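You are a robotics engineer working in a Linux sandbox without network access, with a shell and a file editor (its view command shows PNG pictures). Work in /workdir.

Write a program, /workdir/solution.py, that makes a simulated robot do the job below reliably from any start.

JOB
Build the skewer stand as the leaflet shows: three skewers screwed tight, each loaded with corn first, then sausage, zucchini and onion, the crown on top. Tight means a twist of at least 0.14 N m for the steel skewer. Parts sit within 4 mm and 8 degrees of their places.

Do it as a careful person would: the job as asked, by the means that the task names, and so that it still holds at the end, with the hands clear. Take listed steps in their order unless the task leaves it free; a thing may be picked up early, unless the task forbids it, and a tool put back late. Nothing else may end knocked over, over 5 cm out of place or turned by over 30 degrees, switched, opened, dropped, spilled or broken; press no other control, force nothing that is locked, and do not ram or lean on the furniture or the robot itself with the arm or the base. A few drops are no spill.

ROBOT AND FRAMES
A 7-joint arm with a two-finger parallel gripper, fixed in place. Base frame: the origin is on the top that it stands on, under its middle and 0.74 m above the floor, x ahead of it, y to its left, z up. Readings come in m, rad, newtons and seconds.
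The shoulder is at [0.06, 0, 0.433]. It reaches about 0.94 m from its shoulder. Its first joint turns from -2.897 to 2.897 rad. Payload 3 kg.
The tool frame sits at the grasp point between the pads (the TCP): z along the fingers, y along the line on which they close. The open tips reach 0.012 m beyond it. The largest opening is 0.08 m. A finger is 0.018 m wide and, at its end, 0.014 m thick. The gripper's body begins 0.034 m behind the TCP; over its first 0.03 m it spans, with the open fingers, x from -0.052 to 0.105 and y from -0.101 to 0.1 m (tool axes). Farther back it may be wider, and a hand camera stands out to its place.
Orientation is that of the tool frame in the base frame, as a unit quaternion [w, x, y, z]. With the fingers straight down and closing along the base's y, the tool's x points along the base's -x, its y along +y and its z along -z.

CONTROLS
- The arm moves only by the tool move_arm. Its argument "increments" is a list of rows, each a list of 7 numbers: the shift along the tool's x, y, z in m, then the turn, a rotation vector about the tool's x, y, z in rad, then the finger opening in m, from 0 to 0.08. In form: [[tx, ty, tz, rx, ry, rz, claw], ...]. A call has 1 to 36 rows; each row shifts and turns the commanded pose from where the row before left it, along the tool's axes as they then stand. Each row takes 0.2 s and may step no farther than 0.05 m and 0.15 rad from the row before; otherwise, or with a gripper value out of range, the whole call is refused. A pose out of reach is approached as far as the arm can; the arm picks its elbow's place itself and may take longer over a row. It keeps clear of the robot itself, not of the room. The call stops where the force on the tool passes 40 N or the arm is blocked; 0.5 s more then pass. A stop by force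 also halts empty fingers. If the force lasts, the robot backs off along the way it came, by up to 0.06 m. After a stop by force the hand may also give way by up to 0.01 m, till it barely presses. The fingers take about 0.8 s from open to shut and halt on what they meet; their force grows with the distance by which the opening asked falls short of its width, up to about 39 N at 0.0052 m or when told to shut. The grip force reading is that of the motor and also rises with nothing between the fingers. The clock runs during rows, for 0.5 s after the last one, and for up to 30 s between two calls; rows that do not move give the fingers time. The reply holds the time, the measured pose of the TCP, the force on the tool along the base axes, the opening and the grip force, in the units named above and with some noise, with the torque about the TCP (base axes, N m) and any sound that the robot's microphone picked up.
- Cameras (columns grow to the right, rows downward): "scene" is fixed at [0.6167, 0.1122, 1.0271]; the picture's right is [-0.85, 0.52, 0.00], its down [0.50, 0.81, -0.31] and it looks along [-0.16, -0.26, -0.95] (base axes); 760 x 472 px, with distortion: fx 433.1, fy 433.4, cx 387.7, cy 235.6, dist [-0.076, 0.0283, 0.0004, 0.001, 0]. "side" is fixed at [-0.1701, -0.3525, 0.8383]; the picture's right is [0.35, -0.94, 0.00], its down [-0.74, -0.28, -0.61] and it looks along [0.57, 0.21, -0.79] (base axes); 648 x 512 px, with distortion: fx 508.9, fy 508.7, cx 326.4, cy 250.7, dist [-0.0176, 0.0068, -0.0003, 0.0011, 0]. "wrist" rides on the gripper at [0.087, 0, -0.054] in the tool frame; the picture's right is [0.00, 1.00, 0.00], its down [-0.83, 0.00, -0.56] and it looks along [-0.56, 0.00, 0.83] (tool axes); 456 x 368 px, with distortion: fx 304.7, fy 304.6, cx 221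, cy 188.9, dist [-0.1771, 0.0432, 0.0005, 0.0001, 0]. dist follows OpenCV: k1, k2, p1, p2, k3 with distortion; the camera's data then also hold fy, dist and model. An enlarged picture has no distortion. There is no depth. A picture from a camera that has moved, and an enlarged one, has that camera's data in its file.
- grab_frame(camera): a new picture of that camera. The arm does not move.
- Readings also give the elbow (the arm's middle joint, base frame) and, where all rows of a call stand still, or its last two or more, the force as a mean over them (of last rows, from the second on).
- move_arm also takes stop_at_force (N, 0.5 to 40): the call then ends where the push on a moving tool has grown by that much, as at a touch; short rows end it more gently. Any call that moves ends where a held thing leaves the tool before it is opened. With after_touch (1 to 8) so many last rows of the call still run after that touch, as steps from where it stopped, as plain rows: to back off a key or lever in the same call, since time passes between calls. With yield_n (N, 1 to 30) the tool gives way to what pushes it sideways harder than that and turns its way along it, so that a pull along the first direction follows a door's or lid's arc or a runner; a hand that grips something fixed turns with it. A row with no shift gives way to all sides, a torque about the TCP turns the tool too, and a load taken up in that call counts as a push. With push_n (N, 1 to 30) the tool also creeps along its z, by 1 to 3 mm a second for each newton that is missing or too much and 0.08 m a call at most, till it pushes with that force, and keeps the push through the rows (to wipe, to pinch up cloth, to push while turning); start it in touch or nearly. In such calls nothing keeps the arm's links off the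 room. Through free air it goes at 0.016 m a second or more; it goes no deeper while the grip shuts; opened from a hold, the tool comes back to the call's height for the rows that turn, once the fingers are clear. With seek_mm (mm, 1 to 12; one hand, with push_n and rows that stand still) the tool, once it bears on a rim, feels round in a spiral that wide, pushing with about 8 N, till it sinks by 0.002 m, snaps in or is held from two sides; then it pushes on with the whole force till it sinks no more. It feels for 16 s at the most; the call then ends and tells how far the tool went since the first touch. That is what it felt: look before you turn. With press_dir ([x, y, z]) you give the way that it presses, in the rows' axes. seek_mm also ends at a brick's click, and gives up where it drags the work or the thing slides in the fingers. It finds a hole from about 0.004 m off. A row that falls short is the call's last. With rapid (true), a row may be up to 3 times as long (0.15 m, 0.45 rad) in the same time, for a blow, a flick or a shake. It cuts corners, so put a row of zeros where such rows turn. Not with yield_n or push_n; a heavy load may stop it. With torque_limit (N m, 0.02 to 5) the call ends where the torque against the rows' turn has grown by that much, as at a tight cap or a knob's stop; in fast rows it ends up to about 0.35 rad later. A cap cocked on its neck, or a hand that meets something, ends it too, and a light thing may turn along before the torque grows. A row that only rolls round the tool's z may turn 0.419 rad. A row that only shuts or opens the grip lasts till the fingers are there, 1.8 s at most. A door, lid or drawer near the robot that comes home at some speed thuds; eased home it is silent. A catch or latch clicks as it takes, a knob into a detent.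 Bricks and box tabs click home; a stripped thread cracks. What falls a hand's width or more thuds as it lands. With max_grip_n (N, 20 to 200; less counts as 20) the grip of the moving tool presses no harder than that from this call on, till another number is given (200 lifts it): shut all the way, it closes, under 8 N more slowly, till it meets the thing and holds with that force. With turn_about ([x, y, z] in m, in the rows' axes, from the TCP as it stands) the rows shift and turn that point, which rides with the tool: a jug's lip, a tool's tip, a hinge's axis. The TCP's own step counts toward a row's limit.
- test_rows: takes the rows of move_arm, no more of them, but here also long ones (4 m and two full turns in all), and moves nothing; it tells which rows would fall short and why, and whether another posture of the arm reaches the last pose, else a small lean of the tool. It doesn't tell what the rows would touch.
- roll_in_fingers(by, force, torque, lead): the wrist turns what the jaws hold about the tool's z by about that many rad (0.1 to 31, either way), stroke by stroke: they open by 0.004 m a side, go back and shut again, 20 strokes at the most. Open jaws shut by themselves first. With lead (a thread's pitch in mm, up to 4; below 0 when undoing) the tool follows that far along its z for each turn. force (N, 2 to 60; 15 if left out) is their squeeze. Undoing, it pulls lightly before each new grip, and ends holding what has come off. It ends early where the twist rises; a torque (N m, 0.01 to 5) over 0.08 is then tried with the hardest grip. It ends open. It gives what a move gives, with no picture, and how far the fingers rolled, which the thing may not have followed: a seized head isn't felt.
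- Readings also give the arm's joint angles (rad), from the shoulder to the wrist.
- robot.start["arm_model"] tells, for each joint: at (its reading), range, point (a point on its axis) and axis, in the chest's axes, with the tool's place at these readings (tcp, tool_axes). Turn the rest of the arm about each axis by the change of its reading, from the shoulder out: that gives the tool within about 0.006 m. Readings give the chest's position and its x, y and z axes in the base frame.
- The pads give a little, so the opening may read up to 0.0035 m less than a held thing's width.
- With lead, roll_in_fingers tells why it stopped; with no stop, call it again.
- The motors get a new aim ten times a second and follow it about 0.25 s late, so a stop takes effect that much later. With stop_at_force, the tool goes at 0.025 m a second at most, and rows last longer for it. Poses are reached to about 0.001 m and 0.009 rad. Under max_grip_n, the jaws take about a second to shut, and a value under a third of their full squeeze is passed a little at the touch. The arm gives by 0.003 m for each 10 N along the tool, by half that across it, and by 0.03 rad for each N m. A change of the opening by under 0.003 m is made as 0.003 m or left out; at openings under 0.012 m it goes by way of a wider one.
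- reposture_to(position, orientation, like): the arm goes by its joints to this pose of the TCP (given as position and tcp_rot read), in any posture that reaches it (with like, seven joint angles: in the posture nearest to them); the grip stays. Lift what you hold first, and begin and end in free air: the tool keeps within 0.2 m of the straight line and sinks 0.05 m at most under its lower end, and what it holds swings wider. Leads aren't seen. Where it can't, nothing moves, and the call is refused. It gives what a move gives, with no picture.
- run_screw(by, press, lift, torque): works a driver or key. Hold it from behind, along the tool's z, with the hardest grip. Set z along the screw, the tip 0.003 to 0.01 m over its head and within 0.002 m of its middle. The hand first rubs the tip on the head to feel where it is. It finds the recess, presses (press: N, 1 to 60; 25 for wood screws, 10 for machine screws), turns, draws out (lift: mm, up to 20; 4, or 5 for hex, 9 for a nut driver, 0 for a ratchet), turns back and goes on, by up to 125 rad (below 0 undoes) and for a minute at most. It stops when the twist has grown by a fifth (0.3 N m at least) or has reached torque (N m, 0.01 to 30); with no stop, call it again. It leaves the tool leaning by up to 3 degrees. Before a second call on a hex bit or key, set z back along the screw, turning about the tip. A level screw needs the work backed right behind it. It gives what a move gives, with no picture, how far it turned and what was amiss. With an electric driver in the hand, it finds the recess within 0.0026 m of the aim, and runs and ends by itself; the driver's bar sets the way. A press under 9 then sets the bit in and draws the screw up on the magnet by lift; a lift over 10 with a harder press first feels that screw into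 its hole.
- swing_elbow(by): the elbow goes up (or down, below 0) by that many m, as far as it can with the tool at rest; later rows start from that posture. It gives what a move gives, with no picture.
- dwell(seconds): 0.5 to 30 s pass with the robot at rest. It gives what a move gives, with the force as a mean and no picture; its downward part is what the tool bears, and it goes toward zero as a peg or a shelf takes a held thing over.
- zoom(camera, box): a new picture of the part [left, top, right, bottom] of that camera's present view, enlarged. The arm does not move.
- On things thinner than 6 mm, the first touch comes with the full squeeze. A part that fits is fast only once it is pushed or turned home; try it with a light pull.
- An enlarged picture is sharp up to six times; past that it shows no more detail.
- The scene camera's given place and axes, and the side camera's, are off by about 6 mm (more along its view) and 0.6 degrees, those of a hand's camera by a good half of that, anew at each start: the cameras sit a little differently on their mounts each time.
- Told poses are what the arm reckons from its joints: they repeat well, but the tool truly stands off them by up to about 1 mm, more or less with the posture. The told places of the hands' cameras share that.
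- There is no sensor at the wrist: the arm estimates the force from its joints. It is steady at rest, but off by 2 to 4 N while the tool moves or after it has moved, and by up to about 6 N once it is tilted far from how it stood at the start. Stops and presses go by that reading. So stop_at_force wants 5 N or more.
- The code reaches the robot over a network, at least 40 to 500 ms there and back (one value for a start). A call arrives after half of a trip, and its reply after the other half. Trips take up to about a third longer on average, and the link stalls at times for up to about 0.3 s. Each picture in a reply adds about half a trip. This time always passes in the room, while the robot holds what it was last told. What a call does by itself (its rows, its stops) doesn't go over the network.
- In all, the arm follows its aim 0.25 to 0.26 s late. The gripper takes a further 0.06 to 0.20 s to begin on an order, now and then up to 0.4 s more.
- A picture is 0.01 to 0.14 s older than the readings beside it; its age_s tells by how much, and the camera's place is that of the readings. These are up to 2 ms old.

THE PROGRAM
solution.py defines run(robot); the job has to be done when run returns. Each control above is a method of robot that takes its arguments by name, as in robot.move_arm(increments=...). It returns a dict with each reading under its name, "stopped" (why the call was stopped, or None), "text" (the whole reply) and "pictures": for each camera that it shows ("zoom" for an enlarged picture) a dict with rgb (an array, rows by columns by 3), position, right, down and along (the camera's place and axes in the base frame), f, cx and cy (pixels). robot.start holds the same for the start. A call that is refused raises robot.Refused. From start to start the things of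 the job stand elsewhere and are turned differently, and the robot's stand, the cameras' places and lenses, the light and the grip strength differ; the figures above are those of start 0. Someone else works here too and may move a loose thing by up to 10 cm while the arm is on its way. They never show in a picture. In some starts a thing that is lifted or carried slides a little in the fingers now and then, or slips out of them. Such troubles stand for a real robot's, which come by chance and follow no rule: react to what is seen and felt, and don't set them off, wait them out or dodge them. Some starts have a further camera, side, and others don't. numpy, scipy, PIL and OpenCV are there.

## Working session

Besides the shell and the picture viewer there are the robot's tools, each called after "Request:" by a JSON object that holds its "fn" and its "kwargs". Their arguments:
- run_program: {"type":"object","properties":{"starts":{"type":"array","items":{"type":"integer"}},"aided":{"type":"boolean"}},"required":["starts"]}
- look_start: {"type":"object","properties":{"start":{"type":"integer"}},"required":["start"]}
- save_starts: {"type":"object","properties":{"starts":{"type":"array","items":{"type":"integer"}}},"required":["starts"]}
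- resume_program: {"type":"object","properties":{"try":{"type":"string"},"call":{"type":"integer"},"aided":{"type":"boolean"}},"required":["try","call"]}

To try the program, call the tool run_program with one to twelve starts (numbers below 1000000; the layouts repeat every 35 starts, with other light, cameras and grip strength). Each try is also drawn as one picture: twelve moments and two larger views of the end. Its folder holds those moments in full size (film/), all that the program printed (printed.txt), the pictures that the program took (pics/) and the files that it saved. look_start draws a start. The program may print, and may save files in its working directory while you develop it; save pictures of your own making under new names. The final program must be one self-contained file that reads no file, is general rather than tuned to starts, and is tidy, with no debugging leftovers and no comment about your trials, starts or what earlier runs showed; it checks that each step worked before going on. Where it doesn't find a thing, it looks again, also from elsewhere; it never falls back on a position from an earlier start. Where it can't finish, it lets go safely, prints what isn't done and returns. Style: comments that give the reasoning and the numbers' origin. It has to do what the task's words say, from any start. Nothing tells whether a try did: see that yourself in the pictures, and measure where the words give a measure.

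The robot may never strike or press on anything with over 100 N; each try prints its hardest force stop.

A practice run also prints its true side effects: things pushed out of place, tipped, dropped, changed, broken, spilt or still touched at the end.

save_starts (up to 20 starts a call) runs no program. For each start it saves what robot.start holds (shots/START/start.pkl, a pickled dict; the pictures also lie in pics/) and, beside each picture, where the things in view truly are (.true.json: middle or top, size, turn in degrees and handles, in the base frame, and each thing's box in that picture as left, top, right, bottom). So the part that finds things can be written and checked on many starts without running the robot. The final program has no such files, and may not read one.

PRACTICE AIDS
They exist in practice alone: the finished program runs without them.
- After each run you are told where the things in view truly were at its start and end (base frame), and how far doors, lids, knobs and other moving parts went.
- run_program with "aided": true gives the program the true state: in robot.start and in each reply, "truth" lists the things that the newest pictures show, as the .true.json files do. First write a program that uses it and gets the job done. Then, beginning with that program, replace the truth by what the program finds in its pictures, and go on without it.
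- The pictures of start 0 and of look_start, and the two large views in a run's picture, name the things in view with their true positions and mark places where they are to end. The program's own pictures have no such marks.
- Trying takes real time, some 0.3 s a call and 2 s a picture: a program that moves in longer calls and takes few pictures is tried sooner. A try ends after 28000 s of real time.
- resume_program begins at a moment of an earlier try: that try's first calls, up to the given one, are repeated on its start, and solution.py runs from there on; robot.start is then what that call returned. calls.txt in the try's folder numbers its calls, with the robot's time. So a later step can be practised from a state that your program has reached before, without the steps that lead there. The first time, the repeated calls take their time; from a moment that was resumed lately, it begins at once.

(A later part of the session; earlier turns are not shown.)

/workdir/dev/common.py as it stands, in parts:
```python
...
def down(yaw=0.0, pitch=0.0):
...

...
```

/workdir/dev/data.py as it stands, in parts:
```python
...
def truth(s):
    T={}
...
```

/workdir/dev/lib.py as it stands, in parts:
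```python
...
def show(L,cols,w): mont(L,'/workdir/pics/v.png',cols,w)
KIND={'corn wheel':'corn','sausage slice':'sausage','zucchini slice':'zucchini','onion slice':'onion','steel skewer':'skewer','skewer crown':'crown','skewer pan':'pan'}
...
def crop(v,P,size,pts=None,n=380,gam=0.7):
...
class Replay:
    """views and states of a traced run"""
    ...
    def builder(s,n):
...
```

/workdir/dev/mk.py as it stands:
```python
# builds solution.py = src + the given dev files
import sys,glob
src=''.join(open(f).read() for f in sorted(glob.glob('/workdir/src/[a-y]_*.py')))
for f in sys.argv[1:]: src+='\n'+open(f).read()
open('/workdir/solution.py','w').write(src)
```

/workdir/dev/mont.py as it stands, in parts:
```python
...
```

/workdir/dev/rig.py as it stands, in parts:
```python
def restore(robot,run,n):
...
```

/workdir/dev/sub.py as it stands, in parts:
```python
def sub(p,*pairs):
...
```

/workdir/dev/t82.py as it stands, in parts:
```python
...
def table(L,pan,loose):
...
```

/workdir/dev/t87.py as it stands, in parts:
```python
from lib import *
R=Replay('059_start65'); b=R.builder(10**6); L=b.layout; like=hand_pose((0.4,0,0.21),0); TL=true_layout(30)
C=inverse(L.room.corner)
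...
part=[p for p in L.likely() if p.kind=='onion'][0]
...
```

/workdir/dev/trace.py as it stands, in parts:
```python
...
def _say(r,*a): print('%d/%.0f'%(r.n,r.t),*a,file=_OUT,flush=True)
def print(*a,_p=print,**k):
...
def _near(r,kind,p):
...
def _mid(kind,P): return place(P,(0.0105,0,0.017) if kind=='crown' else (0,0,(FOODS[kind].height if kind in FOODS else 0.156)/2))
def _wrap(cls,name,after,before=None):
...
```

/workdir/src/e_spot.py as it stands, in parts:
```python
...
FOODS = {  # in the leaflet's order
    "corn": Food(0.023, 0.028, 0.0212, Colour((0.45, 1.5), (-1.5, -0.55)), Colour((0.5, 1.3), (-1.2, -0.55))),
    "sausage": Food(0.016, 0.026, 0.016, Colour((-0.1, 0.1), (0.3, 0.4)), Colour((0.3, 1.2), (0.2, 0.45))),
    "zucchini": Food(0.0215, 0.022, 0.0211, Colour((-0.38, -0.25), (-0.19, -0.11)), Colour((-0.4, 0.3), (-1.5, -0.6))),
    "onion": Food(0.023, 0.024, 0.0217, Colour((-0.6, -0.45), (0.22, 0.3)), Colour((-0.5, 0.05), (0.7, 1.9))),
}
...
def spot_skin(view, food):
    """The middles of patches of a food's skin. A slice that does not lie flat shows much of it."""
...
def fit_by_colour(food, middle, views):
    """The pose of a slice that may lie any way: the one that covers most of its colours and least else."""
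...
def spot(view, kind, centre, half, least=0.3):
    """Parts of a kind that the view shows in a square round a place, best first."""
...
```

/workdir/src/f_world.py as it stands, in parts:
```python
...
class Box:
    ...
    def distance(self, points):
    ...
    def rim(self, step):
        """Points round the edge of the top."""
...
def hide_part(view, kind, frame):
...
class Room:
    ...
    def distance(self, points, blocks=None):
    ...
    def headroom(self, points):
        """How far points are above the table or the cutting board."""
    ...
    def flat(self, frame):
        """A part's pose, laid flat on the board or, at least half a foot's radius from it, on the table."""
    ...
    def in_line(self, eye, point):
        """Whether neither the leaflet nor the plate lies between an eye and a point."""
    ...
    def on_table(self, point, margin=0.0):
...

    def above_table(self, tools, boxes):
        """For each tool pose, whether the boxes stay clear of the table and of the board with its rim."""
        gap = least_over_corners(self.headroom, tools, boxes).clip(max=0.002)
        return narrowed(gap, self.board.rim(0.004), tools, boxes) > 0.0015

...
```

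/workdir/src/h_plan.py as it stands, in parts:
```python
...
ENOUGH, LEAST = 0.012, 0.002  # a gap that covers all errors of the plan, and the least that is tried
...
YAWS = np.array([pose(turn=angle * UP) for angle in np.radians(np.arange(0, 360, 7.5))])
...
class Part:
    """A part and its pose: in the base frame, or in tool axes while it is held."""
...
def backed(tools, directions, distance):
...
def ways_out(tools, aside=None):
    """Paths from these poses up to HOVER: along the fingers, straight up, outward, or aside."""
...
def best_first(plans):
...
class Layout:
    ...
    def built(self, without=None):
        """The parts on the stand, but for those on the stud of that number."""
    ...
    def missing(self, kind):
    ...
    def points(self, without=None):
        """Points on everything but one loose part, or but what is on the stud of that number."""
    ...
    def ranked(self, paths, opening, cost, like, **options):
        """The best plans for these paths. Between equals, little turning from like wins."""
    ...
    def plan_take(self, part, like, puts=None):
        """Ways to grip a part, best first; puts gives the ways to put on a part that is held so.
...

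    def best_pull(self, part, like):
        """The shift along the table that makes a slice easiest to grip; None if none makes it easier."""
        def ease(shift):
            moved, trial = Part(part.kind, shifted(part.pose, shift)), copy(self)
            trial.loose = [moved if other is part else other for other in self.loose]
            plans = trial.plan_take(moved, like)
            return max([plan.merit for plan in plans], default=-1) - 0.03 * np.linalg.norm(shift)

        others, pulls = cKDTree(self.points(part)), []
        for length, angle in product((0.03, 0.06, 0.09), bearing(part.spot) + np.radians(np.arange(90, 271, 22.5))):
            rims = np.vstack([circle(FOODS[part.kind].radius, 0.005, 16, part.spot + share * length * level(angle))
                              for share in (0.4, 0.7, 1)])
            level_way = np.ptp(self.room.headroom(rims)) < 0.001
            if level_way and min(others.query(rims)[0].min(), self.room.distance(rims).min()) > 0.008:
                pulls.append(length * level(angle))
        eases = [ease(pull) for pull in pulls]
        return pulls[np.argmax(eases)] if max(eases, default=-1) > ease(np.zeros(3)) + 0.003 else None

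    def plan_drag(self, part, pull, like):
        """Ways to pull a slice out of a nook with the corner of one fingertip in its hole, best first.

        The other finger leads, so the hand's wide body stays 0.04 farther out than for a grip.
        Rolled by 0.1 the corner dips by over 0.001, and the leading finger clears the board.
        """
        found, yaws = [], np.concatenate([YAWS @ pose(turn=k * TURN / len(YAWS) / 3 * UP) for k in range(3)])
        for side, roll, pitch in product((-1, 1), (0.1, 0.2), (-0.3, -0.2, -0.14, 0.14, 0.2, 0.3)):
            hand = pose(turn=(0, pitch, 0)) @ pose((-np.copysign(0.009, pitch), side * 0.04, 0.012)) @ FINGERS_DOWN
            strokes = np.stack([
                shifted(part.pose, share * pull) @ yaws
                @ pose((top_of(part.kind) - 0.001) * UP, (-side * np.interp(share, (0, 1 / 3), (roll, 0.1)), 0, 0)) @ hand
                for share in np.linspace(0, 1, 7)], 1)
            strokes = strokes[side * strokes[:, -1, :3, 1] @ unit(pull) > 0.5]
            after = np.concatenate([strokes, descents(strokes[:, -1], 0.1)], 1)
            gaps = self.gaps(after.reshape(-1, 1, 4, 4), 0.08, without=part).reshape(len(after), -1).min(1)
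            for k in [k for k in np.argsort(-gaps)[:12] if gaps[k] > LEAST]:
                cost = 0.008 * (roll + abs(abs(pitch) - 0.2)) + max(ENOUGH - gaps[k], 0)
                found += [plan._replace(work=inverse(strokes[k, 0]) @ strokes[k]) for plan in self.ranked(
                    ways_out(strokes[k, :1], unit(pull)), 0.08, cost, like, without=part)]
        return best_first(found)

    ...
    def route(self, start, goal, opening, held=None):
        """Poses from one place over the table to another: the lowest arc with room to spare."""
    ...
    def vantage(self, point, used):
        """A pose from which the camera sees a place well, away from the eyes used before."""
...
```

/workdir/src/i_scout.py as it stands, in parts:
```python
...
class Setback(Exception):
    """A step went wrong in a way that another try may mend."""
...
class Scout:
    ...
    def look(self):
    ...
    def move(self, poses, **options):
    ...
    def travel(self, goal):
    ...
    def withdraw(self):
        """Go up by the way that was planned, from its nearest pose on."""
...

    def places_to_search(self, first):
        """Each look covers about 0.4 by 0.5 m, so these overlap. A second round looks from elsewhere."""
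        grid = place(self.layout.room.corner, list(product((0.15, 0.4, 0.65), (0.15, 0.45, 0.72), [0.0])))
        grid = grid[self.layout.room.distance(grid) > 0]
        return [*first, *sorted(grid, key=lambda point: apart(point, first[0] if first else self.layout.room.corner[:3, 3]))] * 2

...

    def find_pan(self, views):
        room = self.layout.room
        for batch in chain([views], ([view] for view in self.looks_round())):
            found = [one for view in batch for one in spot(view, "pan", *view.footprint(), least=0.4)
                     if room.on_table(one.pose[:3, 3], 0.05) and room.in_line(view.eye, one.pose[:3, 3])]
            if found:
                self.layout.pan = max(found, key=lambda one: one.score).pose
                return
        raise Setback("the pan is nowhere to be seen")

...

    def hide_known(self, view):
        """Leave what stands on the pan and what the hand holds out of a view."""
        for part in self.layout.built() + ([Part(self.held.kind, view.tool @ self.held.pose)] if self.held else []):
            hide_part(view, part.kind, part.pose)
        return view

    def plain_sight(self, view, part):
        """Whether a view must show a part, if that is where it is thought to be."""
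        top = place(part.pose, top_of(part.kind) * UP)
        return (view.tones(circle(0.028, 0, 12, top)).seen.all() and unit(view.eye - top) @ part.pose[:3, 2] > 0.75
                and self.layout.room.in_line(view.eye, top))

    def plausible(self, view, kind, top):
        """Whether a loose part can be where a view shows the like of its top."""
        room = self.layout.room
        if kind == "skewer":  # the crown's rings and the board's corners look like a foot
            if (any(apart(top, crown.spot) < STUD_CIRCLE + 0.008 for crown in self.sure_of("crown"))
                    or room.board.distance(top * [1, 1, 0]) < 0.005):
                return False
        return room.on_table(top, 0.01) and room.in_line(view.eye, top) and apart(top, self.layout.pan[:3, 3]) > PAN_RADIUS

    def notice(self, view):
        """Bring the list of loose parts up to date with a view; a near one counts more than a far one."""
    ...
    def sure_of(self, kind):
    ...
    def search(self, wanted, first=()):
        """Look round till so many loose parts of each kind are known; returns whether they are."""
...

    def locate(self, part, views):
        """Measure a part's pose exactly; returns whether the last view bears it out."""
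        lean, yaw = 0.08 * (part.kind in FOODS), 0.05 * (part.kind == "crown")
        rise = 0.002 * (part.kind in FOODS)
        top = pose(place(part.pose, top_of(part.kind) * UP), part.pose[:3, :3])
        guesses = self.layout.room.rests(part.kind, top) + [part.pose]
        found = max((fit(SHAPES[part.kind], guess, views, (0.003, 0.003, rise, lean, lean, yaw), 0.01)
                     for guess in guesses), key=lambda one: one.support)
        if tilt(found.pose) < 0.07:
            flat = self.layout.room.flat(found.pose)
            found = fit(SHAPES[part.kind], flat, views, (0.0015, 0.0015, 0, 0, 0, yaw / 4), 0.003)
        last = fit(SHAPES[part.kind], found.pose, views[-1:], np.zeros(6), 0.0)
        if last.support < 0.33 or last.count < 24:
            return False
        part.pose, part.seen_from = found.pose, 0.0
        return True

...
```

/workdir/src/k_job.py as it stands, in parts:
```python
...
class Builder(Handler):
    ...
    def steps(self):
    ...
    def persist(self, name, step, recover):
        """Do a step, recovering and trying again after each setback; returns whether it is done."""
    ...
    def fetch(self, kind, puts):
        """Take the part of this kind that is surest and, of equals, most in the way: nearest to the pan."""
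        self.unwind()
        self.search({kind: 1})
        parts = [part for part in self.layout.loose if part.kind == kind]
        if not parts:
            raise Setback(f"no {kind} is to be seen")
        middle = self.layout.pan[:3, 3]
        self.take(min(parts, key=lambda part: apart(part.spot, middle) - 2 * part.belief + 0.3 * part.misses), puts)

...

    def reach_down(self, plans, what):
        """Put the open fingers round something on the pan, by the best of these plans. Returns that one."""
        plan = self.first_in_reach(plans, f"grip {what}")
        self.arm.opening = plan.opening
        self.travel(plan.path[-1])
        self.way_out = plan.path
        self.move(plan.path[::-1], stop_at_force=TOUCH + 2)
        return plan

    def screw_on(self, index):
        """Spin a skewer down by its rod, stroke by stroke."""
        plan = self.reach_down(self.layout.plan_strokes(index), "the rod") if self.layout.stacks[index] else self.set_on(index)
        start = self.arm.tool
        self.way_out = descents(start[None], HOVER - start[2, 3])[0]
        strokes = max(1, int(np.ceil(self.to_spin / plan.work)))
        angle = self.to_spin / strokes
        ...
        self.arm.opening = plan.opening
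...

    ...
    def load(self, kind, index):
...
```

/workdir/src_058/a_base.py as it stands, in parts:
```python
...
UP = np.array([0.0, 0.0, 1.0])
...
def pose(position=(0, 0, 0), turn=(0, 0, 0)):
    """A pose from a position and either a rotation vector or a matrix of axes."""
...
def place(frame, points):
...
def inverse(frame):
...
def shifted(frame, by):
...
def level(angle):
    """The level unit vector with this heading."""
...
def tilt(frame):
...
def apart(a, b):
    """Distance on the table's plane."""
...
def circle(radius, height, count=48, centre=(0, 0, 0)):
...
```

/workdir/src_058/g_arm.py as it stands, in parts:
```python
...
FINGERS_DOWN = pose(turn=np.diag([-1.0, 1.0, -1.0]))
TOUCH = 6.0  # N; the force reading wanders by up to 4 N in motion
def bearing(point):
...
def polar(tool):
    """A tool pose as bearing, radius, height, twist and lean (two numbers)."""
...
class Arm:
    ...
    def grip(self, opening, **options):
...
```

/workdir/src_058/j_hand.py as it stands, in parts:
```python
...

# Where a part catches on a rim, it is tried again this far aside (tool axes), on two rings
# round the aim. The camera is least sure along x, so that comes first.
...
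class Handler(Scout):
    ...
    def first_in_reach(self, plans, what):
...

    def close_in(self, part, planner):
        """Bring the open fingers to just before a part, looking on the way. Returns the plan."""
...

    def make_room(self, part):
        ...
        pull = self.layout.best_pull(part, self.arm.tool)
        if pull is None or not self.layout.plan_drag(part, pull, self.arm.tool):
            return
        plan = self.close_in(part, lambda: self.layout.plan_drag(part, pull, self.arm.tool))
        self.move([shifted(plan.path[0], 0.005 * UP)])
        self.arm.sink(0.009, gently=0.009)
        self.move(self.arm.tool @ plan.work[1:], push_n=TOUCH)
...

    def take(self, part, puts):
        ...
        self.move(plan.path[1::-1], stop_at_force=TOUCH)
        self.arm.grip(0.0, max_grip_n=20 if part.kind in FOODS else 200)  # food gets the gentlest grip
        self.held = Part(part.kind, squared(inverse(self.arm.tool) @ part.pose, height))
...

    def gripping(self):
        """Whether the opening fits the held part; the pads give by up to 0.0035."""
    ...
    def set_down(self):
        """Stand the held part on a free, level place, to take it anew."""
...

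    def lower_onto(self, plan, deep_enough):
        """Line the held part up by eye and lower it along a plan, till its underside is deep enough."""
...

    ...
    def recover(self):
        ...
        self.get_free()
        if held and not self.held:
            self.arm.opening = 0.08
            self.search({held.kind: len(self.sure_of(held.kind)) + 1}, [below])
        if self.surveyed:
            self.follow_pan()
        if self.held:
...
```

```bash
cd /workdir; cp -r src src_059; cat > /tmp/p.py <<'EOF'
import sys; sys.path.insert(0,'dev')
from sub import sub
sub('src/h_plan.py',
("    def best_pull(self, part, like):","    def plan_drag("),
'''    def plan_pick_up(self, part, like):
        """Ways to grip a slice across its rim however it lies; their work is its pose for setting down.

        Over the table the hand can lean by 0.45 towards its camera and by 0.7 away. What is
        left of the slice's tilt then, up to 0.75, is less than the 0.88 at which it would fall
        back on its rim.
        """
        food, found = FOODS[part.kind], []
        for pitch, rise in product(np.arange(-1.2, 1.5, 0.15), (0.005, 0.009)):
            grips = part.pose @ pose(food.height / 2 * UP) @ YAWS @ FINGERS_DOWN @ pose(turn=(0, pitch, 0))
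            grips = backed(grips[grips[:, 2, 2] < -0.7], UP, rise)
            later = np.clip(pitch, -0.45, 0.7)
            held = inverse(pose(0.02 * UP) @ FINGERS_DOWN @ pose(turn=(0, later, 0)))
            cost = 0.008 * abs(pitch - later) + 0.002 * abs(pitch) + 0.3 * rise
            plans = self.ranked(ways_out(grips), 2 * food.radius + 0.024, cost, like, without=part) if len(grips) else []
            found += [plan._replace(work=held) for plan in plans]
        return best_first(found)

    def best_pull(self, part, like):
        """Of the shifts along the table that a slice can be given, the one that makes it easiest to grip."""
        def ease(shift):
            moved, trial = Part(part.kind, shifted(part.pose, shift)), copy(self)
            trial.loose = [moved if other is part else other for other in self.loose]
            plans = trial.plan_take(moved, like)
            return max([plan.merit for plan in plans], default=-1) - 0.03 * np.linalg.norm(shift)

        others, pulls = cKDTree(self.points(part)), []
        for length, angle in product((0.03, 0.06, 0.09), bearing(part.spot) + np.radians(np.arange(90, 271, 22.5))):
            rims = np.vstack([circle(FOODS[part.kind].radius, 0.005, 16, part.spot + share * length * level(angle))
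                              for share in (0.4, 0.7, 1)])
            level_way = np.ptp(self.room.headroom(rims)) < 0.001
            if level_way and min(others.query(rims)[0].min(), self.room.distance(rims).min()) > 0.008:
                pulls.append(length * level(angle))
        gains = np.array([ease(pull) for pull in pulls]) - ease(np.zeros(3))
        return next((pulls[k] for k in np.argsort(-gains) if gains[k] > 0.003 and self.plan_drag(part, pulls[k], like)), None)

''')
sub('src/i_scout.py',
("    def places_to_search(self, first):","    def find_pan("),
'''    def looks_at(self, points):
        """A view of each of these places that can be seen, and each from somewhere else."""
        eyes = []
        for point in points:
            tool = self.layout.vantage(point, eyes)
            if tool is not None and self.layout.route(self.arm.tool, tool, 0.08, self.held).gap > LEAST:
                self.travel(tool)
                view = self.look()
                eyes.append(view.eye)
                yield view

    def looks_round(self, first=()):
        """Views of some places and then of the whole table, twice over. Each covers about 0.4 by 0.5."""
        room = self.layout.room
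        grid = place(room.corner, list(product((0.15, 0.4, 0.65), (0.15, 0.45, 0.72), [0.0])))
        start = first[0] if first else room.corner[:3, 3]
        return self.looks_at([*first, *sorted(grid[room.distance(grid) > 0], key=partial(apart, start))] * 2)

''',
"    def locate(self, part, views):",
'''    def search_fallen(self, kind, first):
        """Look round for a slice that stands on its rim or leans on something; None if there is none."""
        food, room = FOODS[kind], self.layout.room
        known = [part.spot for part in self.sure_of(kind)]
        for view in self.looks_round(first):
            for middle in spot_skin(self.hide_known(view), food):
                if (room.on_table(middle, 0.01) and room.in_line(view.eye, middle)
                        and all(apart(middle, other) > 0.03 for other in known)):
                    known.append(middle)
                    views = [self.hide_known(other) for other in self.looks_at([middle] * 3)]
                    found = fit_by_colour(food, middle, [view, *views])
                    if found.support > 0.7:
                        return Part(kind, found.pose)
        return None

    def locate(self, part, views):''')
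sub('src/j_hand.py',
"        if pull is None or not self.layout.plan_drag(part, pull, self.arm.tool):\n","        if pull is None:\n",
"        self.move([shifted(plan.path[0], 0.005 * UP)])\n","        self.move([shifted(plan.path[0], 0.005 * UP)], stop_at_force=TOUCH)\n",
"    def close_in(self, part, planner):",
'''    def reach_down(self, plans, what):
        """Put the open fingers round something, by the best of these plans. Returns that one."""
        plan = self.first_in_reach(plans, f"grip {what}")
        self.arm.opening = plan.opening
        self.travel(plan.path[-1])
        self.way_out = plan.path
        self.move(plan.path[::-1], stop_at_force=TOUCH + 2)
        return plan

    def close_in(self, part, planner):''',
"    def lower_onto(self, plan, deep_enough):",
'''    def find(self, kind, count, first=()):
        """Search till so many loose parts of a kind are known. A slice that has fallen askew is laid flat."""
        self.arm.opening = 0.08
        if self.search({kind: count}, first) or kind not in FOODS:
            return
        fallen = self.search_fallen(kind, first)
        if fallen:
            self.layout.loose = [part for part in self.layout.loose if apart(part.spot, fallen.spot) > 0.03]
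            plan = self.reach_down(self.layout.plan_pick_up(fallen, self.arm.tool), f"the fallen {kind}")
            self.arm.grip(0.0, max_grip_n=FOOD_GRIP)
            self.held = Part(kind, plan.work)
            if not self.gripping():
                raise Setback(f"the fallen {kind} is not between the fingers")
            self.withdraw()
            self.set_down()

    def lower_onto(self, plan, deep_enough):''',
"max_grip_n=20 if part.kind in FOODS else 200)  # food gets the gentlest grip","max_grip_n=FOOD_GRIP if part.kind in FOODS else FULL_GRIP)",
"# Where a part catches on a rim","FOOD_GRIP, FULL_GRIP = 20, 200  # N; the gentlest that the robot offers, and no limit\n# Where a part catches on a rim",
('''        if held and not self.held:
            self.arm.opening = 0.08''',"        if self.surveyed:"),
'''        if held and not self.held:
            self.find(held.kind, self.layout.missing(held.kind), [below])
        elif self.surveyed and not held:
            self.notice(self.look())
''')
sub('src/k_job.py',
("    def reach_down(self, plans, what):","    def screw_on("),"",
"        self.search({kind: 1})\n","        self.find(kind, 1)\n")
EOF
python3 /tmp/p.py; cd dev; sed -i 's/^R=Replay/R=Replay/' t87.py; cat > t95.py <<'EOF'
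from lib import *
import time
for run,kind,P,ns in (('059_start66','onion',(0.412,-0.425,0.022),(464,467,472)),('059_start70','zucchini',(0.299,-0.324,0.021),(493,496,500))):
    R=Replay(run); f=FOODS[kind]; b=R.builder(ns[0]); V=[b.hide_known(R.view(n,b)) for n in ns]
    S=min(spot_skin(V[0],f),key=lambda p:apart(p,P)); F=fit_by_colour(f,S,V); part=Part(kind,F.pose); t0=time.time()
    plans=b.layout.plan_pick_up(part,V[0].tool); print(kind,'tilt',tilt(F.pose),len(plans),time.time()-t0)
    for p in plans[:5]:
        h=inverse(p.path[0])@part.pose
        print('  merit %.1f gap %.1f lean %.2f rel %.2f later %.2f'%(p.merit*1e3,p.gap*1e3,np.pi-tilt(p.path[0]),np.pi-tilt(h),np.pi-tilt(p.work)),polar(p.path[0]).round(2))
    # false candidates
    for k,f in FOODS.items():
        for v in V:
            for m in spot_skin(v,f):
                if b.layout.room.on_table(m,0.01) and b.layout.room.in_line(v.eye,m):
                    near=min(b.layout.loose,key=lambda p:apart(p.spot,m)); G=fit_by_colour(f,m,V)
                    print('   ',k,m.round(3),near.kind,'%.3f'%apart(near.spot,m),'pan %.3f'%apart(m,b.layout.pan[:3,3]),'sup %.2f n %.0f tilt %.0f'%(G.support,G.count,np.degrees(tilt(G.pose))))
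EOF
OMP_NUM_THREADS=1 python3 t95.py
```

```text
onion tilt 1.5416557583032742 22 0.2240746021270752
  merit -7.8 gap 5.2 lean 0.19 rel 1.35 later 0.70 [-0.88  0.55  0.03  1.05 -0.03 -0.19]
  merit -7.8 gap 5.2 lean 0.19 rel 1.35 later 0.70 [-0.88  0.55  0.03  1.05 -0.03 -0.19]
  merit -7.8 gap 5.2 lean 0.19 rel 1.35 later 0.70 [-0.88  0.55  0.03  1.05 -0.03 -0.19]
  merit -7.8 gap 5.2 lean 0.19 rel 1.35 later 0.70 [-0.88  0.55  0.03  1.05 -0.03 -0.19]
  merit -8.5 gap 5.0 lean 0.11 rel 1.50 later 0.70 [-0.88  0.55  0.03  1.04  0.1  -0.04]
    onion [ 0.41  -0.426  0.023] onion 0.230 pan 0.132 sup 0.91 n 79 tilt 88
    onion [ 0.416 -0.427  0.023] onion 0.233 pan 0.136 sup 0.90 n 79 tilt 90
    onion [ 0.409 -0.425  0.023] onion 0.229 pan 0.130 sup 0.90 n 79 tilt 89
    onion [ 0.712 -0.341  0.023] onion 0.014 pan 0.381 sup 0.94 n 43 tilt 4
zucchini tilt 0.6670856880801272 36 0.5159885883331299
  merit 5.8 gap 8.3 lean 0.53 rel 0.15 later 0.15 [-0.94  0.4   0.03 -1.03 -0.21  0.48]
  merit 5.8 gap 8.3 lean 0.53 rel 0.15 later 0.15 [-0.94  0.4   0.03 -1.03 -0.21  0.48]
  merit 4.8 gap 7.3 lean 0.52 rel 0.15 later 0.15 [-0.94  0.4   0.03 -0.53  0.12  0.51]
  merit 4.8 gap 7.3 lean 0.52 rel 0.15 later 0.15 [-0.94  0.4   0.03 -0.53  0.12  0.51]
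  merit 4.8 gap 7.2 lean 0.53 rel 0.15 later 0.15 [-0.94  0.4   0.03 -0.41  0.2   0.49]
    zucchini [ 0.299 -0.318  0.022] crown 0.222 pan 0.098 sup 0.91 n 78 tilt 38
    zucchini [ 0.449 -0.054  0.022] zucchini 0.024 pan 0.218 sup 0.91 n 43 tilt 6
    zucchini [ 0.297 -0.316  0.022] crown 0.220 pan 0.096 sup 0.91 n 76 tilt 40
    zucchini [ 0.444 -0.046  0.022] zucchini 0.022 pan 0.220 sup 0.88 n 42 tilt 6
    onion [ 0.615 -0.379  0.023] crown 0.007 pan 0.345 sup 0.92 n 30 tilt 21
    onion [ 0.546 -0.052  0.023] onion 0.028 pan 0.291 sup 0.91 n 34 tilt 6
```

```bash
cd /workdir/dev; cat > t96.py <<'EOF'
from lib import *
R=Replay('059_start70'); b=R.builder(493)
print([(p.kind,p.spot.round(3),round(p.belief,2)) for p in b.layout.loose])
print([(t['name'],t['centre']) for t in truth(0) if t['name'] in KIND])
show([crop(R.view(n,b),np.array([0.615,-0.379,0.02]),0.15) for n in (493,496,500)],3,380)
EOF
python3 t96.py
```

```text
[('zucchini', array([ 0.463, -0.034,  0.   ]), 1.0), ('onion', array([ 0.573, -0.043,  0.   ]), 1.0), ('zucchini', array([ 0.237, -0.059,  0.   ]), 1.0), ('onion', array([ 0.615, -0.165,  0.009]), 1.0), ('crown', array([ 0.101, -0.217,  0.   ]), 1.0), ('onion', array([ 0.631, -0.382,  0.008]), 1.0), ('crown', array([ 0.608, -0.377,  0.009]), np.float64(0.1)), ('crown', array([ 0.567, -0.087,  0.009]), np.float64(0.12))]
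[('skewer pan', [0.311, -0.214, 0.013]), ('corn wheel', [0.707, -0.281, 0.014]), ('sausage slice', [0.471, -0.276, 0.022]), ('zucchini slice', [0.465, -0.035, 0.011]), ('onion slice', [0.632, -0.387, 0.019]), ('corn wheel', [0.524, 0.043, 0.014]), ('sausage slice', [0.675, -0.047, 0.013]), ('zucchini slice', [0.236, -0.06, 0.011]), ('onion slice', [0.615, -0.163, 0.021]), ('corn wheel', [0.481, -0.198, 0.023]), ('sausage slice', [0.385, -0.068, 0.013]), ('zucchini slice', [0.325, -0.352, 0.011]), ('onion slice', [0.573, -0.042, 0.012]), ('skewer crown', [0.102, -0.22, 0.017]), ('steel skewer', [0.259, -0.351, 0.078]), ('steel skewer', [0.13, -0.308, 0.078])]
```

View /workdir/pics/v.png

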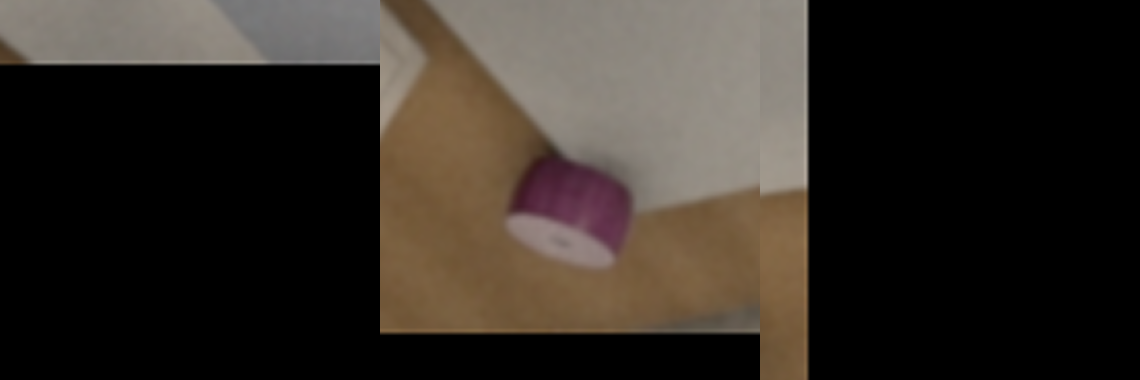

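```bash
cd /workdir; cat > /tmp/p.py <<'EOF'
import sys; sys.path.insert(0,'dev')
from sub import sub
sub('src/i_scout.py',
("    def search_fallen(self, kind, first):","    def locate(self, part, views):"),
'''    def search_fallen(self, kind, first):
        """Look round for a slice that stands on its rim or leans on something; None if there is none."""
        food, room, tried = FOODS[kind], self.layout.room, []
        hide = partial(self.hide_known, also=self.sure_of(kind))
        for view in map(hide, self.looks_round(first)):
            for middle in spot_skin(view, food):
                if room.shows(view.eye, middle) and all(apart(middle, other) > 0.03 for other in tried):
                    tried.append(middle)
                    found = fit_by_colour(food, middle, [view, *map(hide, self.looks_at([middle] * 3))])
                    if found.support > 0.7 and found.count > 40:  # about a tenth of it in each view
                        return Part(kind, found.pose)
        return None

''',
("    def hide_known(self, view):","    def plain_sight("),
'''    def hide_known(self, view, also=()):
        """Leave what stands on the pan, what the hand holds and some other parts out of a view."""
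        held = [Part(self.held.kind, view.tool @ self.held.pose)] if self.held else []
        for part in [*self.layout.built(), *held, *also]:
            hide_part(view, part.kind, part.pose)
        return view

''',
"room.on_table(one.pose[:3, 3], 0.05) and room.in_line(view.eye, one.pose[:3, 3])]","room.shows(view.eye, one.pose[:3, 3], 0.05)]",
"room.on_table(top, 0.01) and room.in_line(view.eye, top) and","room.shows(view.eye, top) and")
sub('src/f_world.py',
"    def above_table(",
'''    def shows(self, eye, point, margin=0.01):
        """Whether something that an eye seems to see at a point can be a thing on the table."""
        return self.on_table(point, margin) and self.in_line(eye, point)

    def above_table(''')
EOF
python3 /tmp/p.py; for s in 66 70; do echo == $s; grep -n "" runs/059_start$s/trace.txt | sed -n '/slipped\|left the tool/,+6p' | head -24 | cut -c1-170; done; sed -n 455,470p runs/059_start66/calls.txt; sed -n 484,496p runs/059_start70/calls.txt; cat dev/e9.py | head -20; head -c 600 dev/aid.py
```

```text
== 66
122:461/856   ! stopped in row 5: the held thing left the tool heard: thud z 0.2112 F [-0.1, -0.5, 0.6]
123:>> Try 1 to put onion on skewer 1 failed: stopped in row 5: the held thing left the tool; the commanded pose is now the measured one
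124:466/874   elbow 0.69 -> 0.23 q3 -0.72 [-0.3  0.1 -0.2]
125:473/893   elbow 0.60 -> 0.60 q3 -1.49 [0. 0. 0.]
126:475/897   elbow 0.65 -> 0.65 q3 -1.50 [0. 0. 0.]
127:496/949   follow_pan [-0.  -0.1] 0.06 deg true-est [-0.1  0.2  0. ] tilt 0
128:496/949 LOAD onion 0
== 70
110:450/895   ! stopped in row 4: the held thing left the tool z 0.1309 F [-0.7, 1.8, -2.5]
111:>> Try 1 to put zucchini on skewer 1 failed: stopped in row 4: the held thing left the tool; the commanded pose is now the measured one
112:455/911   elbow -0.46 -> -0.46 q3 -1.46 [0. 0. 0.]
113:460/918   elbow -0.25 -> -0.18 q3 -1.06 [0.  0.3 0. ]
114:463/920   follow_pan [-0.1  0.3] 0.01 deg true-est [ 0.8 -1.   0. ] tilt 0
115:463/920 LOAD zucchini 0
116:465/924   elbow -0.32 -> -0.26 q3 -0.64 [-0.1  0.  -0.1]
125:490/983   ! stopped in row 6: the held thing left the tool z 0.2099 F [1.4, 0.4, -1.1]
126:>> Try 2 to put zucchini on skewer 1 failed: stopped in row 6: the held thing left the tool; the commanded pose is now the measured one
127:501/999   follow_pan [ 0.1 -0.2] 0.03 deg true-est [ 0.7 -0.8  0. ] tilt 0
128:501/999 LOAD zucchini 0
129:506/1008   locate 2 zucchini False [ 0.297 -0.331  0.   ] tilt 0 true-est [ 2.   7.2 10. ] tilt 32
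130:>> Try 3 to put zucchini on skewer 1 failed: the zucchini does not look as it should
131:515/1021   follow_pan [0.  0.1] -0.01 deg true-est [ 0.7 -0.9  0. ] tilt 0
455 846.5 s grab_frame
456 849.2 s move_arm
457 851.1 s move_arm
458 851.3 s grab_frame
459 853.3 s move_arm
460 853.5 s test_rows
461 855.5 s move_arm
462 856.8 s move_arm
463 865.3 s move_arm
464 865.5 s grab_frame
465 872.2 s move_arm
466 873.9 s swing_elbow
467 874.1 s grab_frame
468 882.4 s move_arm
469 883.5 s move_arm
470 883.7 s grab_frame
484 974.0 s grab_frame
485 976.7 s move_arm
486 978.5 s move_arm
487 978.7 s grab_frame
488 980.7 s move_arm
489 981.0 s test_rows
490 982.7 s move_arm
491 984.2 s move_arm
492 986.9 s move_arm
493 987.1 s grab_frame
494 990.6 s move_arm
495 991.9 s move_arm
496 992.1 s grab_frame
def run(robot):
    a = Arm(robot); a.claw = 0.04
    st = np.array([0.1768, -0.353])
    def rep(tag, name, at):
        l = a.last
        print(tag, l['time'], l['position'], 'F', l['wrist_force'], l['opening'], l['grip_force'], tr(a, name, np.array(at)), (l['stopped'] or '')[:60], l['text'].split('\n')[12:])
    a.go(a.p + [0, 0, 0.19])
    Q = down(-np.pi/2)
    a.go([0.25, -0.3, 0.25], down(0)); a.go([0.25, -0.3, 0.25], Q)
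    for name, P, w in (('corn wheel', [0.282, -0.208, 0.014], 0.0), ('sausage slice', [0.362, -0.224, 0.022], 0.0), ('zucchini slice', [0.461, -0.432, 0.02], 0.0), ('onion slice', [0.475, -0.304, 0.021], 0.0)):
        a.go([P[0], P[1], 0.23], Q, claw=0.065)
        a.go([P[0], P[1], P[2] + 0.004], Q); robot.grab_frame(camera='wrist')
        a.go(a.p, claw=w, still=1, max_grip_n=20); rep('shut', name, P)
        a.go([P[0], P[1], 0.23], Q); rep('up', name, P)
        a.go([*st, 0.2], Q); rep('over', name, st)
        robot.grab_frame(camera='wrist')
        a.go([*st, 0.143], Q, step=0.01, stop_at_force=6); rep('on', name, st)
        robot.grab_frame(camera='wrist')
        a.go(a.p, claw=0.06, still=3); rep('open', name, st)
        robot.grab_frame(camera='wrist')
import pickle
np.set_printoptions(precision=4,suppress=True,linewidth=200)
ROOMS={0: ([0.311, -0.226], [[0.7721, -0.586, 1.5708], [0.7805, -0.5865, 1.572], [0.7701, -0.588, 1.5675]]), 1: ([0.214, -0.373], [[0.6801, -0.6935, 1.5704], [0.6724, -0.6929, 1.5724], [0.6723, -0.6849, 1.5698]]), 2: ([0.428, 0.039], [[1.005, 0.1047, 2.3609], [1.0052, 0.1032, 2.356], [0.9984, 0.1014, 2.3596]]), 3: ([0.28, -0.325], [[0.7305, -0.6938, 1.5685], [0.7299, -0.6938, 1.567], [0.7274, -0.6912, 1.5684]]), 4: ([0.339, -0.173], [[0.7841, -0.5368, 1.5694], [0.7778, -0.5379, 1.5685], [0.781, -0.5346, 1.5684]]), 5: ([
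```

```bash
cd /workdir; cat > dev/cont.py <<'EOF'
def _run(robot):
    import json
    run_, n, first, last = json.load(open('/workdir/dev/cont.json'))
    b = restore(robot, run_, n); steps = b.steps(); names = list(steps)
    names = names[names.index(first):names.index(last) + 1]
    for k, name in enumerate(names):
        step = steps[name]
        if k == 0:
            tries = []
            def step(f=step):
                tries.append(1)
                if len(tries) == 1: raise Setback('resumed')
                f()
        if not b.persist(name, step, b.recover): print('FAILED', name); break
    else: print('done')
EOF
cat >> dev/trace.py <<'EOF'
_wrap(Scout,'search_fallen',lambda s,o,kind,first:_say(s.robot,'  fallen',kind,o and (o.spot.round(3),'tilt %.0f'%np.degrees(tilt(o.pose)),_near(s.robot,kind,_mid(kind,o.pose)))))
_wrap(Handler,'reach_down',lambda s,p,plans,what:'fallen' in what and _say(s.robot,'  pick up gap %.0f lean %.2f later %.2f'%(p.gap*1e3,np.pi-tilt(p.path[0]),np.pi-tilt(p.work))))
EOF
echo '["059_start66", 461, "put onion on skewer 1", "put the crown on"]' > dev/cont.json; python3 dev/mk.py dev/trace.py dev/rig.py dev/cont.py
```

```text
(no output)
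```

Request:
{"fn": "resume_program", "kwargs": {"try": "059_start66", "call": 461, "aided": true}}

```text
start 66: the program ran to its end; ended at 1198 s after 177 calls; force stops 0; side effects: none; picture: runs/060_start66/film.png
truly, at the start (base frame, m): skewer pan middle [0.33, -0.313, 0.013], turned 180.0 degrees; corn wheel middle [0.679, -0.07, 0.014], turned 152.0 degrees; sausage slice middle [0.553, -0.196, 0.022], turned 137.0 degrees; zucchini slice middle [0.3, -0.133, 0.011], turned 115.0 degrees; onion slice middle [0.604, -0.567, 0.012], turned -73.0 degrees; corn wheel middle [0.72, -0.173, 0.014], turned -57.0 degrees; sausage slice middle [0.556, -0.409, 0.022], turned 87.0 degrees; zucchini slice middle [0.337, -0.451, 0.011], turned -167.0 degrees; onion slice middle [0.725, -0.333, 0.012], turned -152.0 degrees; corn wheel middle [0.486, -0.345, 0.023], turned -79.0 degrees; sausage slice middle [0.726, -0.52, 0.013], turned 152.0 degrees; zucchini slice middle [0.465, -0.071, 0.011], turned -122.0 degrees; onion slice middle [0.48, -0.446, 0.021], turned -49.0 degrees; skewer crown middle [0.135, -0.193, 0.017], turned -168.0 degrees; steel skewer middle [0.211, -0.422, 0.078], turned 170.0 degrees; steel skewer middle [0.14, -0.44, 0.078], turned 162.0 degrees
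truly, at the end (base frame, m): skewer pan middle [0.331, -0.309, 0.013], turned -179.0 degrees; corn wheel middle [0.367, -0.299, 0.046], turned 63.0 degrees; sausage slice middle [0.332, -0.363, 0.073], turned -100.0 degrees; zucchini slice middle [0.332, -0.363, 0.097], turned -125.0 degrees; onion slice middle [0.295, -0.301, 0.12], turned -111.0 degrees; corn wheel middle [0.332, -0.363, 0.046], turned 49.0 degrees; sausage slice middle [0.295, -0.3, 0.073], turned 75.0 degrees; zucchini slice middle [0.294, -0.3, 0.097], turned -83.0 degrees; onion slice middle [0.332, -0.363, 0.12], turned -68.0 degrees; corn wheel middle [0.295, -0.3, 0.046], turned -47.0 degrees; sausage slice middle [0.367, -0.3, 0.073], turned 70.0 degrees; zucchini slice middle [0.367, -0.299, 0.097], turned -94.0 degrees; onion slice middle [0.367, -0.3, 0.12], turned -154.0 degrees; skewer crown middle [0.332, -0.331, 0.149], turned -179.0 degrees; steel skewer middle [0.294, -0.3, 0.092], turned 28.0 degrees; steel skewer middle [0.332, -0.363, 0.092], turned -47.0 degrees
Try 1 to put onion on skewer 1 failed: resumed
Try 2 to put onion on skewer 1 failed: the onion is not where it was
done
```

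```bash
cd /workdir; cut -c1-200 runs/060_start66/trace.txt; echo '["059_start70", 490, "put zucchini on skewer 1", "put zucchini on skewer 3"]' > dev/cont.json
```

```text
>> Try 1 to put onion on skewer 1 failed: resumed
9/868   follow_pan [0.  0.2] 0.03 deg true-est [-0.1 -0.1  0. ] tilt 0
9/868 LOAD onion 0
>> Try 2 to put onion on skewer 1 failed: the onion is not where it was
21/884   follow_pan [ 0.  -0.2] 0.07 deg true-est [-0.1  0.1  0. ] tilt 0
21/884 LOAD onion 0
26/894   locate 2 onion True [ 0.604 -0.568  0.   ] tilt 0 true-est [-0.5  0.6  0. ] tilt 0
26/894   plan gap 9 lean 0.60 r 0.79 twist 114 q3 -0.12
33/905   held o 0.0431 ref-est [-0.1 -0.   0.2] now-ref [-0.  -0.   0.2] 0.2 deg s0.88 true-est [-0.6  0.4 -0.6] tilt 0
35/912   sink off [-0.2  0.1] -> [ 0.4 -0.1] z 0.1267
39/916   in_place True looks 1 true-est [ 0.3 -0.6  0. ] tilt 0
39/916 LOAD onion 1
44/924   locate 2 onion True [ 0.724 -0.334  0.   ] tilt 0 true-est [0.6 0.8 0. ] tilt 0
44/924   plan gap 14 lean 0.30 r 0.74 twist 42 q3 0.16
51/934   held o 0.0448 ref-est [-0.2 -0.1 -0. ] now-ref [-0.1  0.   0.1] 0.0 deg s0.92 true-est [-0.8  0.7 -0.3] tilt 0
54/942   sink off [-0.  0.] -> [-0.1  0.3] z 0.1290
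58/946   in_place True looks 1 true-est [-0.5 -0.   0. ] tilt 0
58/946 LOAD onion 2
62/958   elbow -0.21 -> -0.07 q3 0.26 [ 0.  -0.2  0.1]
79/1005   elbow 0.31 -> 0.24 q3 -0.80 [ 0.2 -0.1  0.1]
88/1031   elbow 0.25 -> 0.18 q3 0.68 [-0.1  0.1  0. ]
95/1052   elbow -0.32 -> -0.25 q3 0.51 [-0.2 -0.1 -0.1]
102/1067   elbow 0.62 -> 0.22 q3 -0.76 [ 0.   0.1 -0.1]
105/1074   fallen onion (array([ 0.424, -0.424,  0.022]), 'tilt 90', 'true-est [ 0.3  0.9 -0. ] tilt 90')
108/1089   pick up gap 5 lean 0.21 later 0.70
110/1093 SET_DOWN
113/1098   elbow 0.20 -> 0.10 q3 -0.27 [0.1 0.  0. ]
115/1104   ! stopped in row 15: touch z 0.0283 F [-2.6, -0.6, 4.3]
115/1104   sink off [-0.  0.] -> [104.7 280.1] z 0.0192
122/1115   locate 2 onion True [ 0.455 -0.091  0.   ] tilt 0 true-est [0.  0.2 0. ] tilt 0
122/1115   plan gap 30 lean 0.15 r 0.41 twist -10 q3 -0.09
129/1127   held o 0.0442 ref-est [-0.2 -0.1  0.1] now-ref [ 0.1  0.  -0.2] 0.2 deg s0.82 true-est [ 0.1 -0.1 -0.1] tilt 0
134/1137   ! stopped in row 20: touch z 0.157 F [-0.6, -2.9, 1.8]
134/1137   sink off [-0.3  0.2] -> [-0.4  0.1] z 0.1399
138/1140   in_place True looks 1 true-est [-0.2 -0.9  0. ] tilt 0
138/1140 LOAD crown 2
146/1153   locate 2 crown True [ 0.133 -0.184  0.   ] tilt 0 true-est [ -5.9 -16.5   0. ] tilt 0
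146/1153   plan gap 23 lean 0.60 r 0.20 twist -10 q3 -0.40
153/1163   elbow 0.21 -> 0.10 q3 -0.28 [-0.2  0.  -0.1]
154/1163   held o 0.0227 ref-est [-0.5  0.1 -0.4] now-ref [ 0.2  0.3 -0. ] 0.3 deg s0.71 true-est [ -8.  -15.8   0.7] tilt 0
157/1171   sink off [-0.2 -0. ] -> [-0.  -0.2] z 0.1317
177/1198   in_place True looks 5 true-est [0.3 0.6 0. ] tilt 0
>> done
177/1198 END real 247 cpu 18
```

Request:
{"fn": "resume_program", "kwargs": {"try": "059_start70", "call": 490, "aided": true}}

```text
start 70: the program ran to its end; ended at 1225 s after 161 calls; force stops 0; side effects: none; picture: runs/061_start70/film.png
truly, at the start (base frame, m): skewer pan middle [0.311, -0.214, 0.013], turned -178.0 degrees; corn wheel middle [0.707, -0.281, 0.014], turned -23.0 degrees; sausage slice middle [0.471, -0.276, 0.022], turned 126.0 degrees; zucchini slice middle [0.465, -0.035, 0.011], turned 60.0 degrees; onion slice middle [0.632, -0.387, 0.019], turned -56.0 degrees; corn wheel middle [0.524, 0.043, 0.014], turned 74.0 degrees; sausage slice middle [0.675, -0.047, 0.013], turned -151.0 degrees; zucchini slice middle [0.236, -0.06, 0.011], turned 119.0 degrees; onion slice middle [0.615, -0.163, 0.021], turned 67.0 degrees; corn wheel middle [0.481, -0.198, 0.023], turned 106.0 degrees; sausage slice middle [0.385, -0.068, 0.013], turned 84.0 degrees; zucchini slice middle [0.325, -0.352, 0.011], turned 179.0 degrees; onion slice middle [0.573, -0.042, 0.012], turned -84.0 degrees; skewer crown middle [0.102, -0.22, 0.017], turned 171.0 degrees; steel skewer middle [0.259, -0.351, 0.078], turned -152.0 degrees; steel skewer middle [0.13, -0.308, 0.078], turned -179.0 degrees
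truly, at the end (base frame, m): skewer pan middle [0.31, -0.21, 0.013], turned -178.0 degrees; corn wheel middle [0.346, -0.199, 0.046], turned -82.0 degrees; sausage slice middle [0.312, -0.264, 0.073], turned 113.0 degrees; zucchini slice middle [0.311, -0.264, 0.097], turned 14.0 degrees; onion slice middle [0.632, -0.387, 0.019], turned -56.0 degrees; corn wheel middle [0.312, -0.263, 0.046], turned 90.0 degrees; sausage slice middle [0.346, -0.199, 0.073], turned 117.0 degrees; zucchini slice middle [0.273, -0.202, 0.097], turned 52.0 degrees; onion slice middle [0.615, -0.163, 0.021], turned 67.0 degrees; corn wheel middle [0.273, -0.201, 0.046], turned 129.0 degrees; sausage slice middle [0.274, -0.201, 0.073], turned 141.0 degrees; zucchini slice middle [0.346, -0.199, 0.097], turned -138.0 degrees; onion slice middle [0.573, -0.042, 0.012], turned -84.0 degrees; skewer crown middle [0.102, -0.22, 0.017], turned 171.0 degrees; steel skewer middle [0.273, -0.201, 0.092], turned -82.0 degrees; steel skewer middle [0.311, -0.263, 0.092], turned -103.0 degrees
Try 1 to put zucchini on skewer 1 failed: resumed
Try 2 to put zucchini on skewer 1 failed: the zucchini is not where it was
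Try 3 to put zucchini on skewer 1 failed: the zucchini has slid in the fingers
Try 1 to put zucchini on skewer 3 failed: the zucchini does not look as it should
done
```

```bash
cd /workdir; cut -c1-200 runs/061_start70/trace.txt
```

```text
>> Try 1 to put zucchini on skewer 1 failed: resumed
9/996   follow_pan [ 0.1 -0.2] -0.10 deg true-est [ 0.7 -0.9  0. ] tilt 0
9/996 LOAD zucchini 0
>> Try 2 to put zucchini on skewer 1 failed: the zucchini is not where it was
21/1013   follow_pan [0.1 0.1] 0.25 deg true-est [ 0.7 -0.9  0. ] tilt 0
21/1013 LOAD zucchini 0
26/1022   locate 2 zucchini True [ 0.297 -0.332  0.   ] tilt 0 true-est [ 1.8  7.8 10. ] tilt 32
26/1022   plan gap 8 lean 0.60 r 0.41 twist -51 q3 0.40
33/1033   held o 0.0394 ref-est [-0.7  0.  -0.9] now-ref [-0.4 -0.1 -0.6] 0.5 deg s0.36 true-est [-7.3  4.  10.6] tilt 34
38/1039   ! stopped in row 8: touch z 0.188 F [0.9, 2.5, 1.7]
38/1039   sink off [-0.3  0.7] -> [ 0.5 -0.2] z 0.1686
40/1040   held o 0.0394 ref-est [-0.8 -0.  -0.9] now-ref [-0.1  0.  -0.1] 0.1 deg s0.42 true-est [-7.5  4.  10. ] tilt 33
42/1044   ! stopped in row 10: touch z 0.1887 F [0.1, 1.6, 2.5]
42/1044   sink off [ 0.1 -0.1] -> [ 0.2 -0.2] z 0.1693
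44/1046   held o 0.0394 ref-est [-0.8 -0.  -0.9] now-ref [-0.1  0.1 -0.1] 0.1 deg s0.36 true-est [-7.8  4.2 10.2] tilt 33
49/1052   ! stopped in row 10: touch z 0.1872 F [1.2, 1.2, 1.7]
49/1052   sink off [0.  0.3] -> [ 0.4 -0.5] z 0.1678
51/1054   held o 0.0394 ref-est [-0.8 -0.  -0.9] now-ref [-0.   0.2 -0.1] 0.2 deg s0.36 true-est [-7.4  3.9 10.8] tilt 34
56/1060   ! stopped in row 8: touch z 0.1885 F [2.6, 1.2, 0.7]
56/1060   sink off [-0.7  0.4] -> [ 0.2 -0.6] z 0.1691
58/1061   held o 0.0394 ref-est [-0.8 -0.  -0.9] now-ref [ 0.   0.2 -0.1] 0.1 deg s0.36 true-est [-8.2  4.8 10.3] tilt 33
60/1066   ! stopped in row 11: touch z 0.1875 F [2.1, 2.5, 1.2]
60/1066   sink off [0.  0.1] -> [ 1.  -0.5] z 0.1681
62/1067   held o 0.0394 ref-est [-0.8 -0.  -0.9] now-ref [-0.   0.2 -0.1] 0.2 deg s0.36 true-est [-7.9  4.2 10.4] tilt 33
64/1071   ! stopped in row 11: touch z 0.1878 F [0.2, 2.4, 2.1]
64/1071   sink off [ 0.2 -0.1] -> [ 0.3 -0.9] z 0.1684
66/1072   held o 0.0394 ref-est [-0.8 -0.  -0.9] now-ref [ 0.  -0.  -0.1] 0.1 deg s0.40 true-est [-7.5  4.9 10.1] tilt 33
71/1078   ! stopped in row 8: touch z 0.1884 F [-0.8, 2.4, 3.2]
71/1078   sink off [-0.6 -0.8] -> [ 0.2 -1. ] z 0.1690
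73/1080   held o 0.0394 ref-est [-0.8 -0.  -0.9] now-ref [ 0.   0.1 -0.1] 0.2 deg s0.29 true-est [-7.3  4.2 10.7] tilt 33
>> Try 3 to put zucchini on skewer 1 failed: the zucchini has slid in the fingers
82/1092   follow_pan [0.1 0.4] -0.01 deg true-est [ 0.8 -0.9  0. ] tilt 0
82/1092 SET_DOWN
85/1098   elbow -0.25 -> -0.16 q3 0.84 [0.4 0.1 0.4]
87/1105   ! stopped in row 23: touch z 0.0196 F [-0.4, 1.9, 2.4]
87/1105   sink off [-0.6 -0.8] -> [148.8 261.6] z 0.0002
89/1108 LOAD zucchini 0
94/1117   locate 2 zucchini True [ 0.236 -0.06   0.   ] tilt 0 true-est [ 0.1  0.  -0. ] tilt 0
94/1117   plan gap 19 lean 0.60 r 0.19 twist 56 q3 0.39
101/1127   held o 0.0406 ref-est [-0.2 -0.  -0. ] now-ref [ 0.  -0.   0.1] 0.4 deg s0.91 true-est [ 0.7 -0.3  0.7] tilt 0
104/1135   sink off [-0.1 -0.1] -> [-0.2 -0.3] z 0.1268
108/1138   in_place True looks 1 true-est [ 0.5 -0.9  0. ] tilt 0
108/1138 LOAD zucchini 1
111/1146   elbow -0.24 -> -0.16 q3 0.49 [-0.3 -0.5 -0.3]
114/1149   locate 2 zucchini True [ 0.464 -0.035  0.   ] tilt 0 true-est [1.2 0.3 0. ] tilt 0
114/1149   plan gap 30 lean 0.30 r 0.41 twist -10 q3 0.30
121/1159   held o 0.0395 ref-est [ 0.  -0.1 -0.1] now-ref [-0.   0.   0.1] 0.2 deg s0.94 true-est [0.4 0.  0.1] tilt 1
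123/1166   sink off [-0.1  0.1] -> [ 0.2 -0.4] z 0.1279
127/1170   in_place True looks 1 true-est [ 0.4 -0.9  0. ] tilt 0
127/1170 LOAD zucchini 2
132/1179   locate 2 zucchini False [0.404 0.069 0.   ] tilt 0 true-est [ 2.2 57.7  0. ] tilt 0
>> Try 1 to put zucchini on skewer 3 failed: the zucchini does not look as it should
142/1193   follow_pan [0.1 0.3] -0.01 deg true-est [ 0.7 -0.8  0. ] tilt 0
142/1193 LOAD zucchini 2
147/1203   locate 2 zucchini True [0.406 0.126 0.   ] tilt 0 true-est [0.4 0.5 0. ] tilt 0
147/1203   plan gap 30 lean 0.30 r 0.37 twist -20 q3 0.35
154/1213   held o 0.0405 ref-est [-0.2  0.  -0. ] now-ref [-0.1 -0.   0.2] 0.2 deg s0.85 true-est [ 0.6 -0.2  0.5] tilt 0
157/1221   sink off [-0.2 -0.2] -> [ 0.2 -0. ] z 0.1281
161/1225   in_place True looks 1 true-est [ 0.7 -0.1  0. ] tilt 0
>> done
161/1225 END real 214 cpu 22
```

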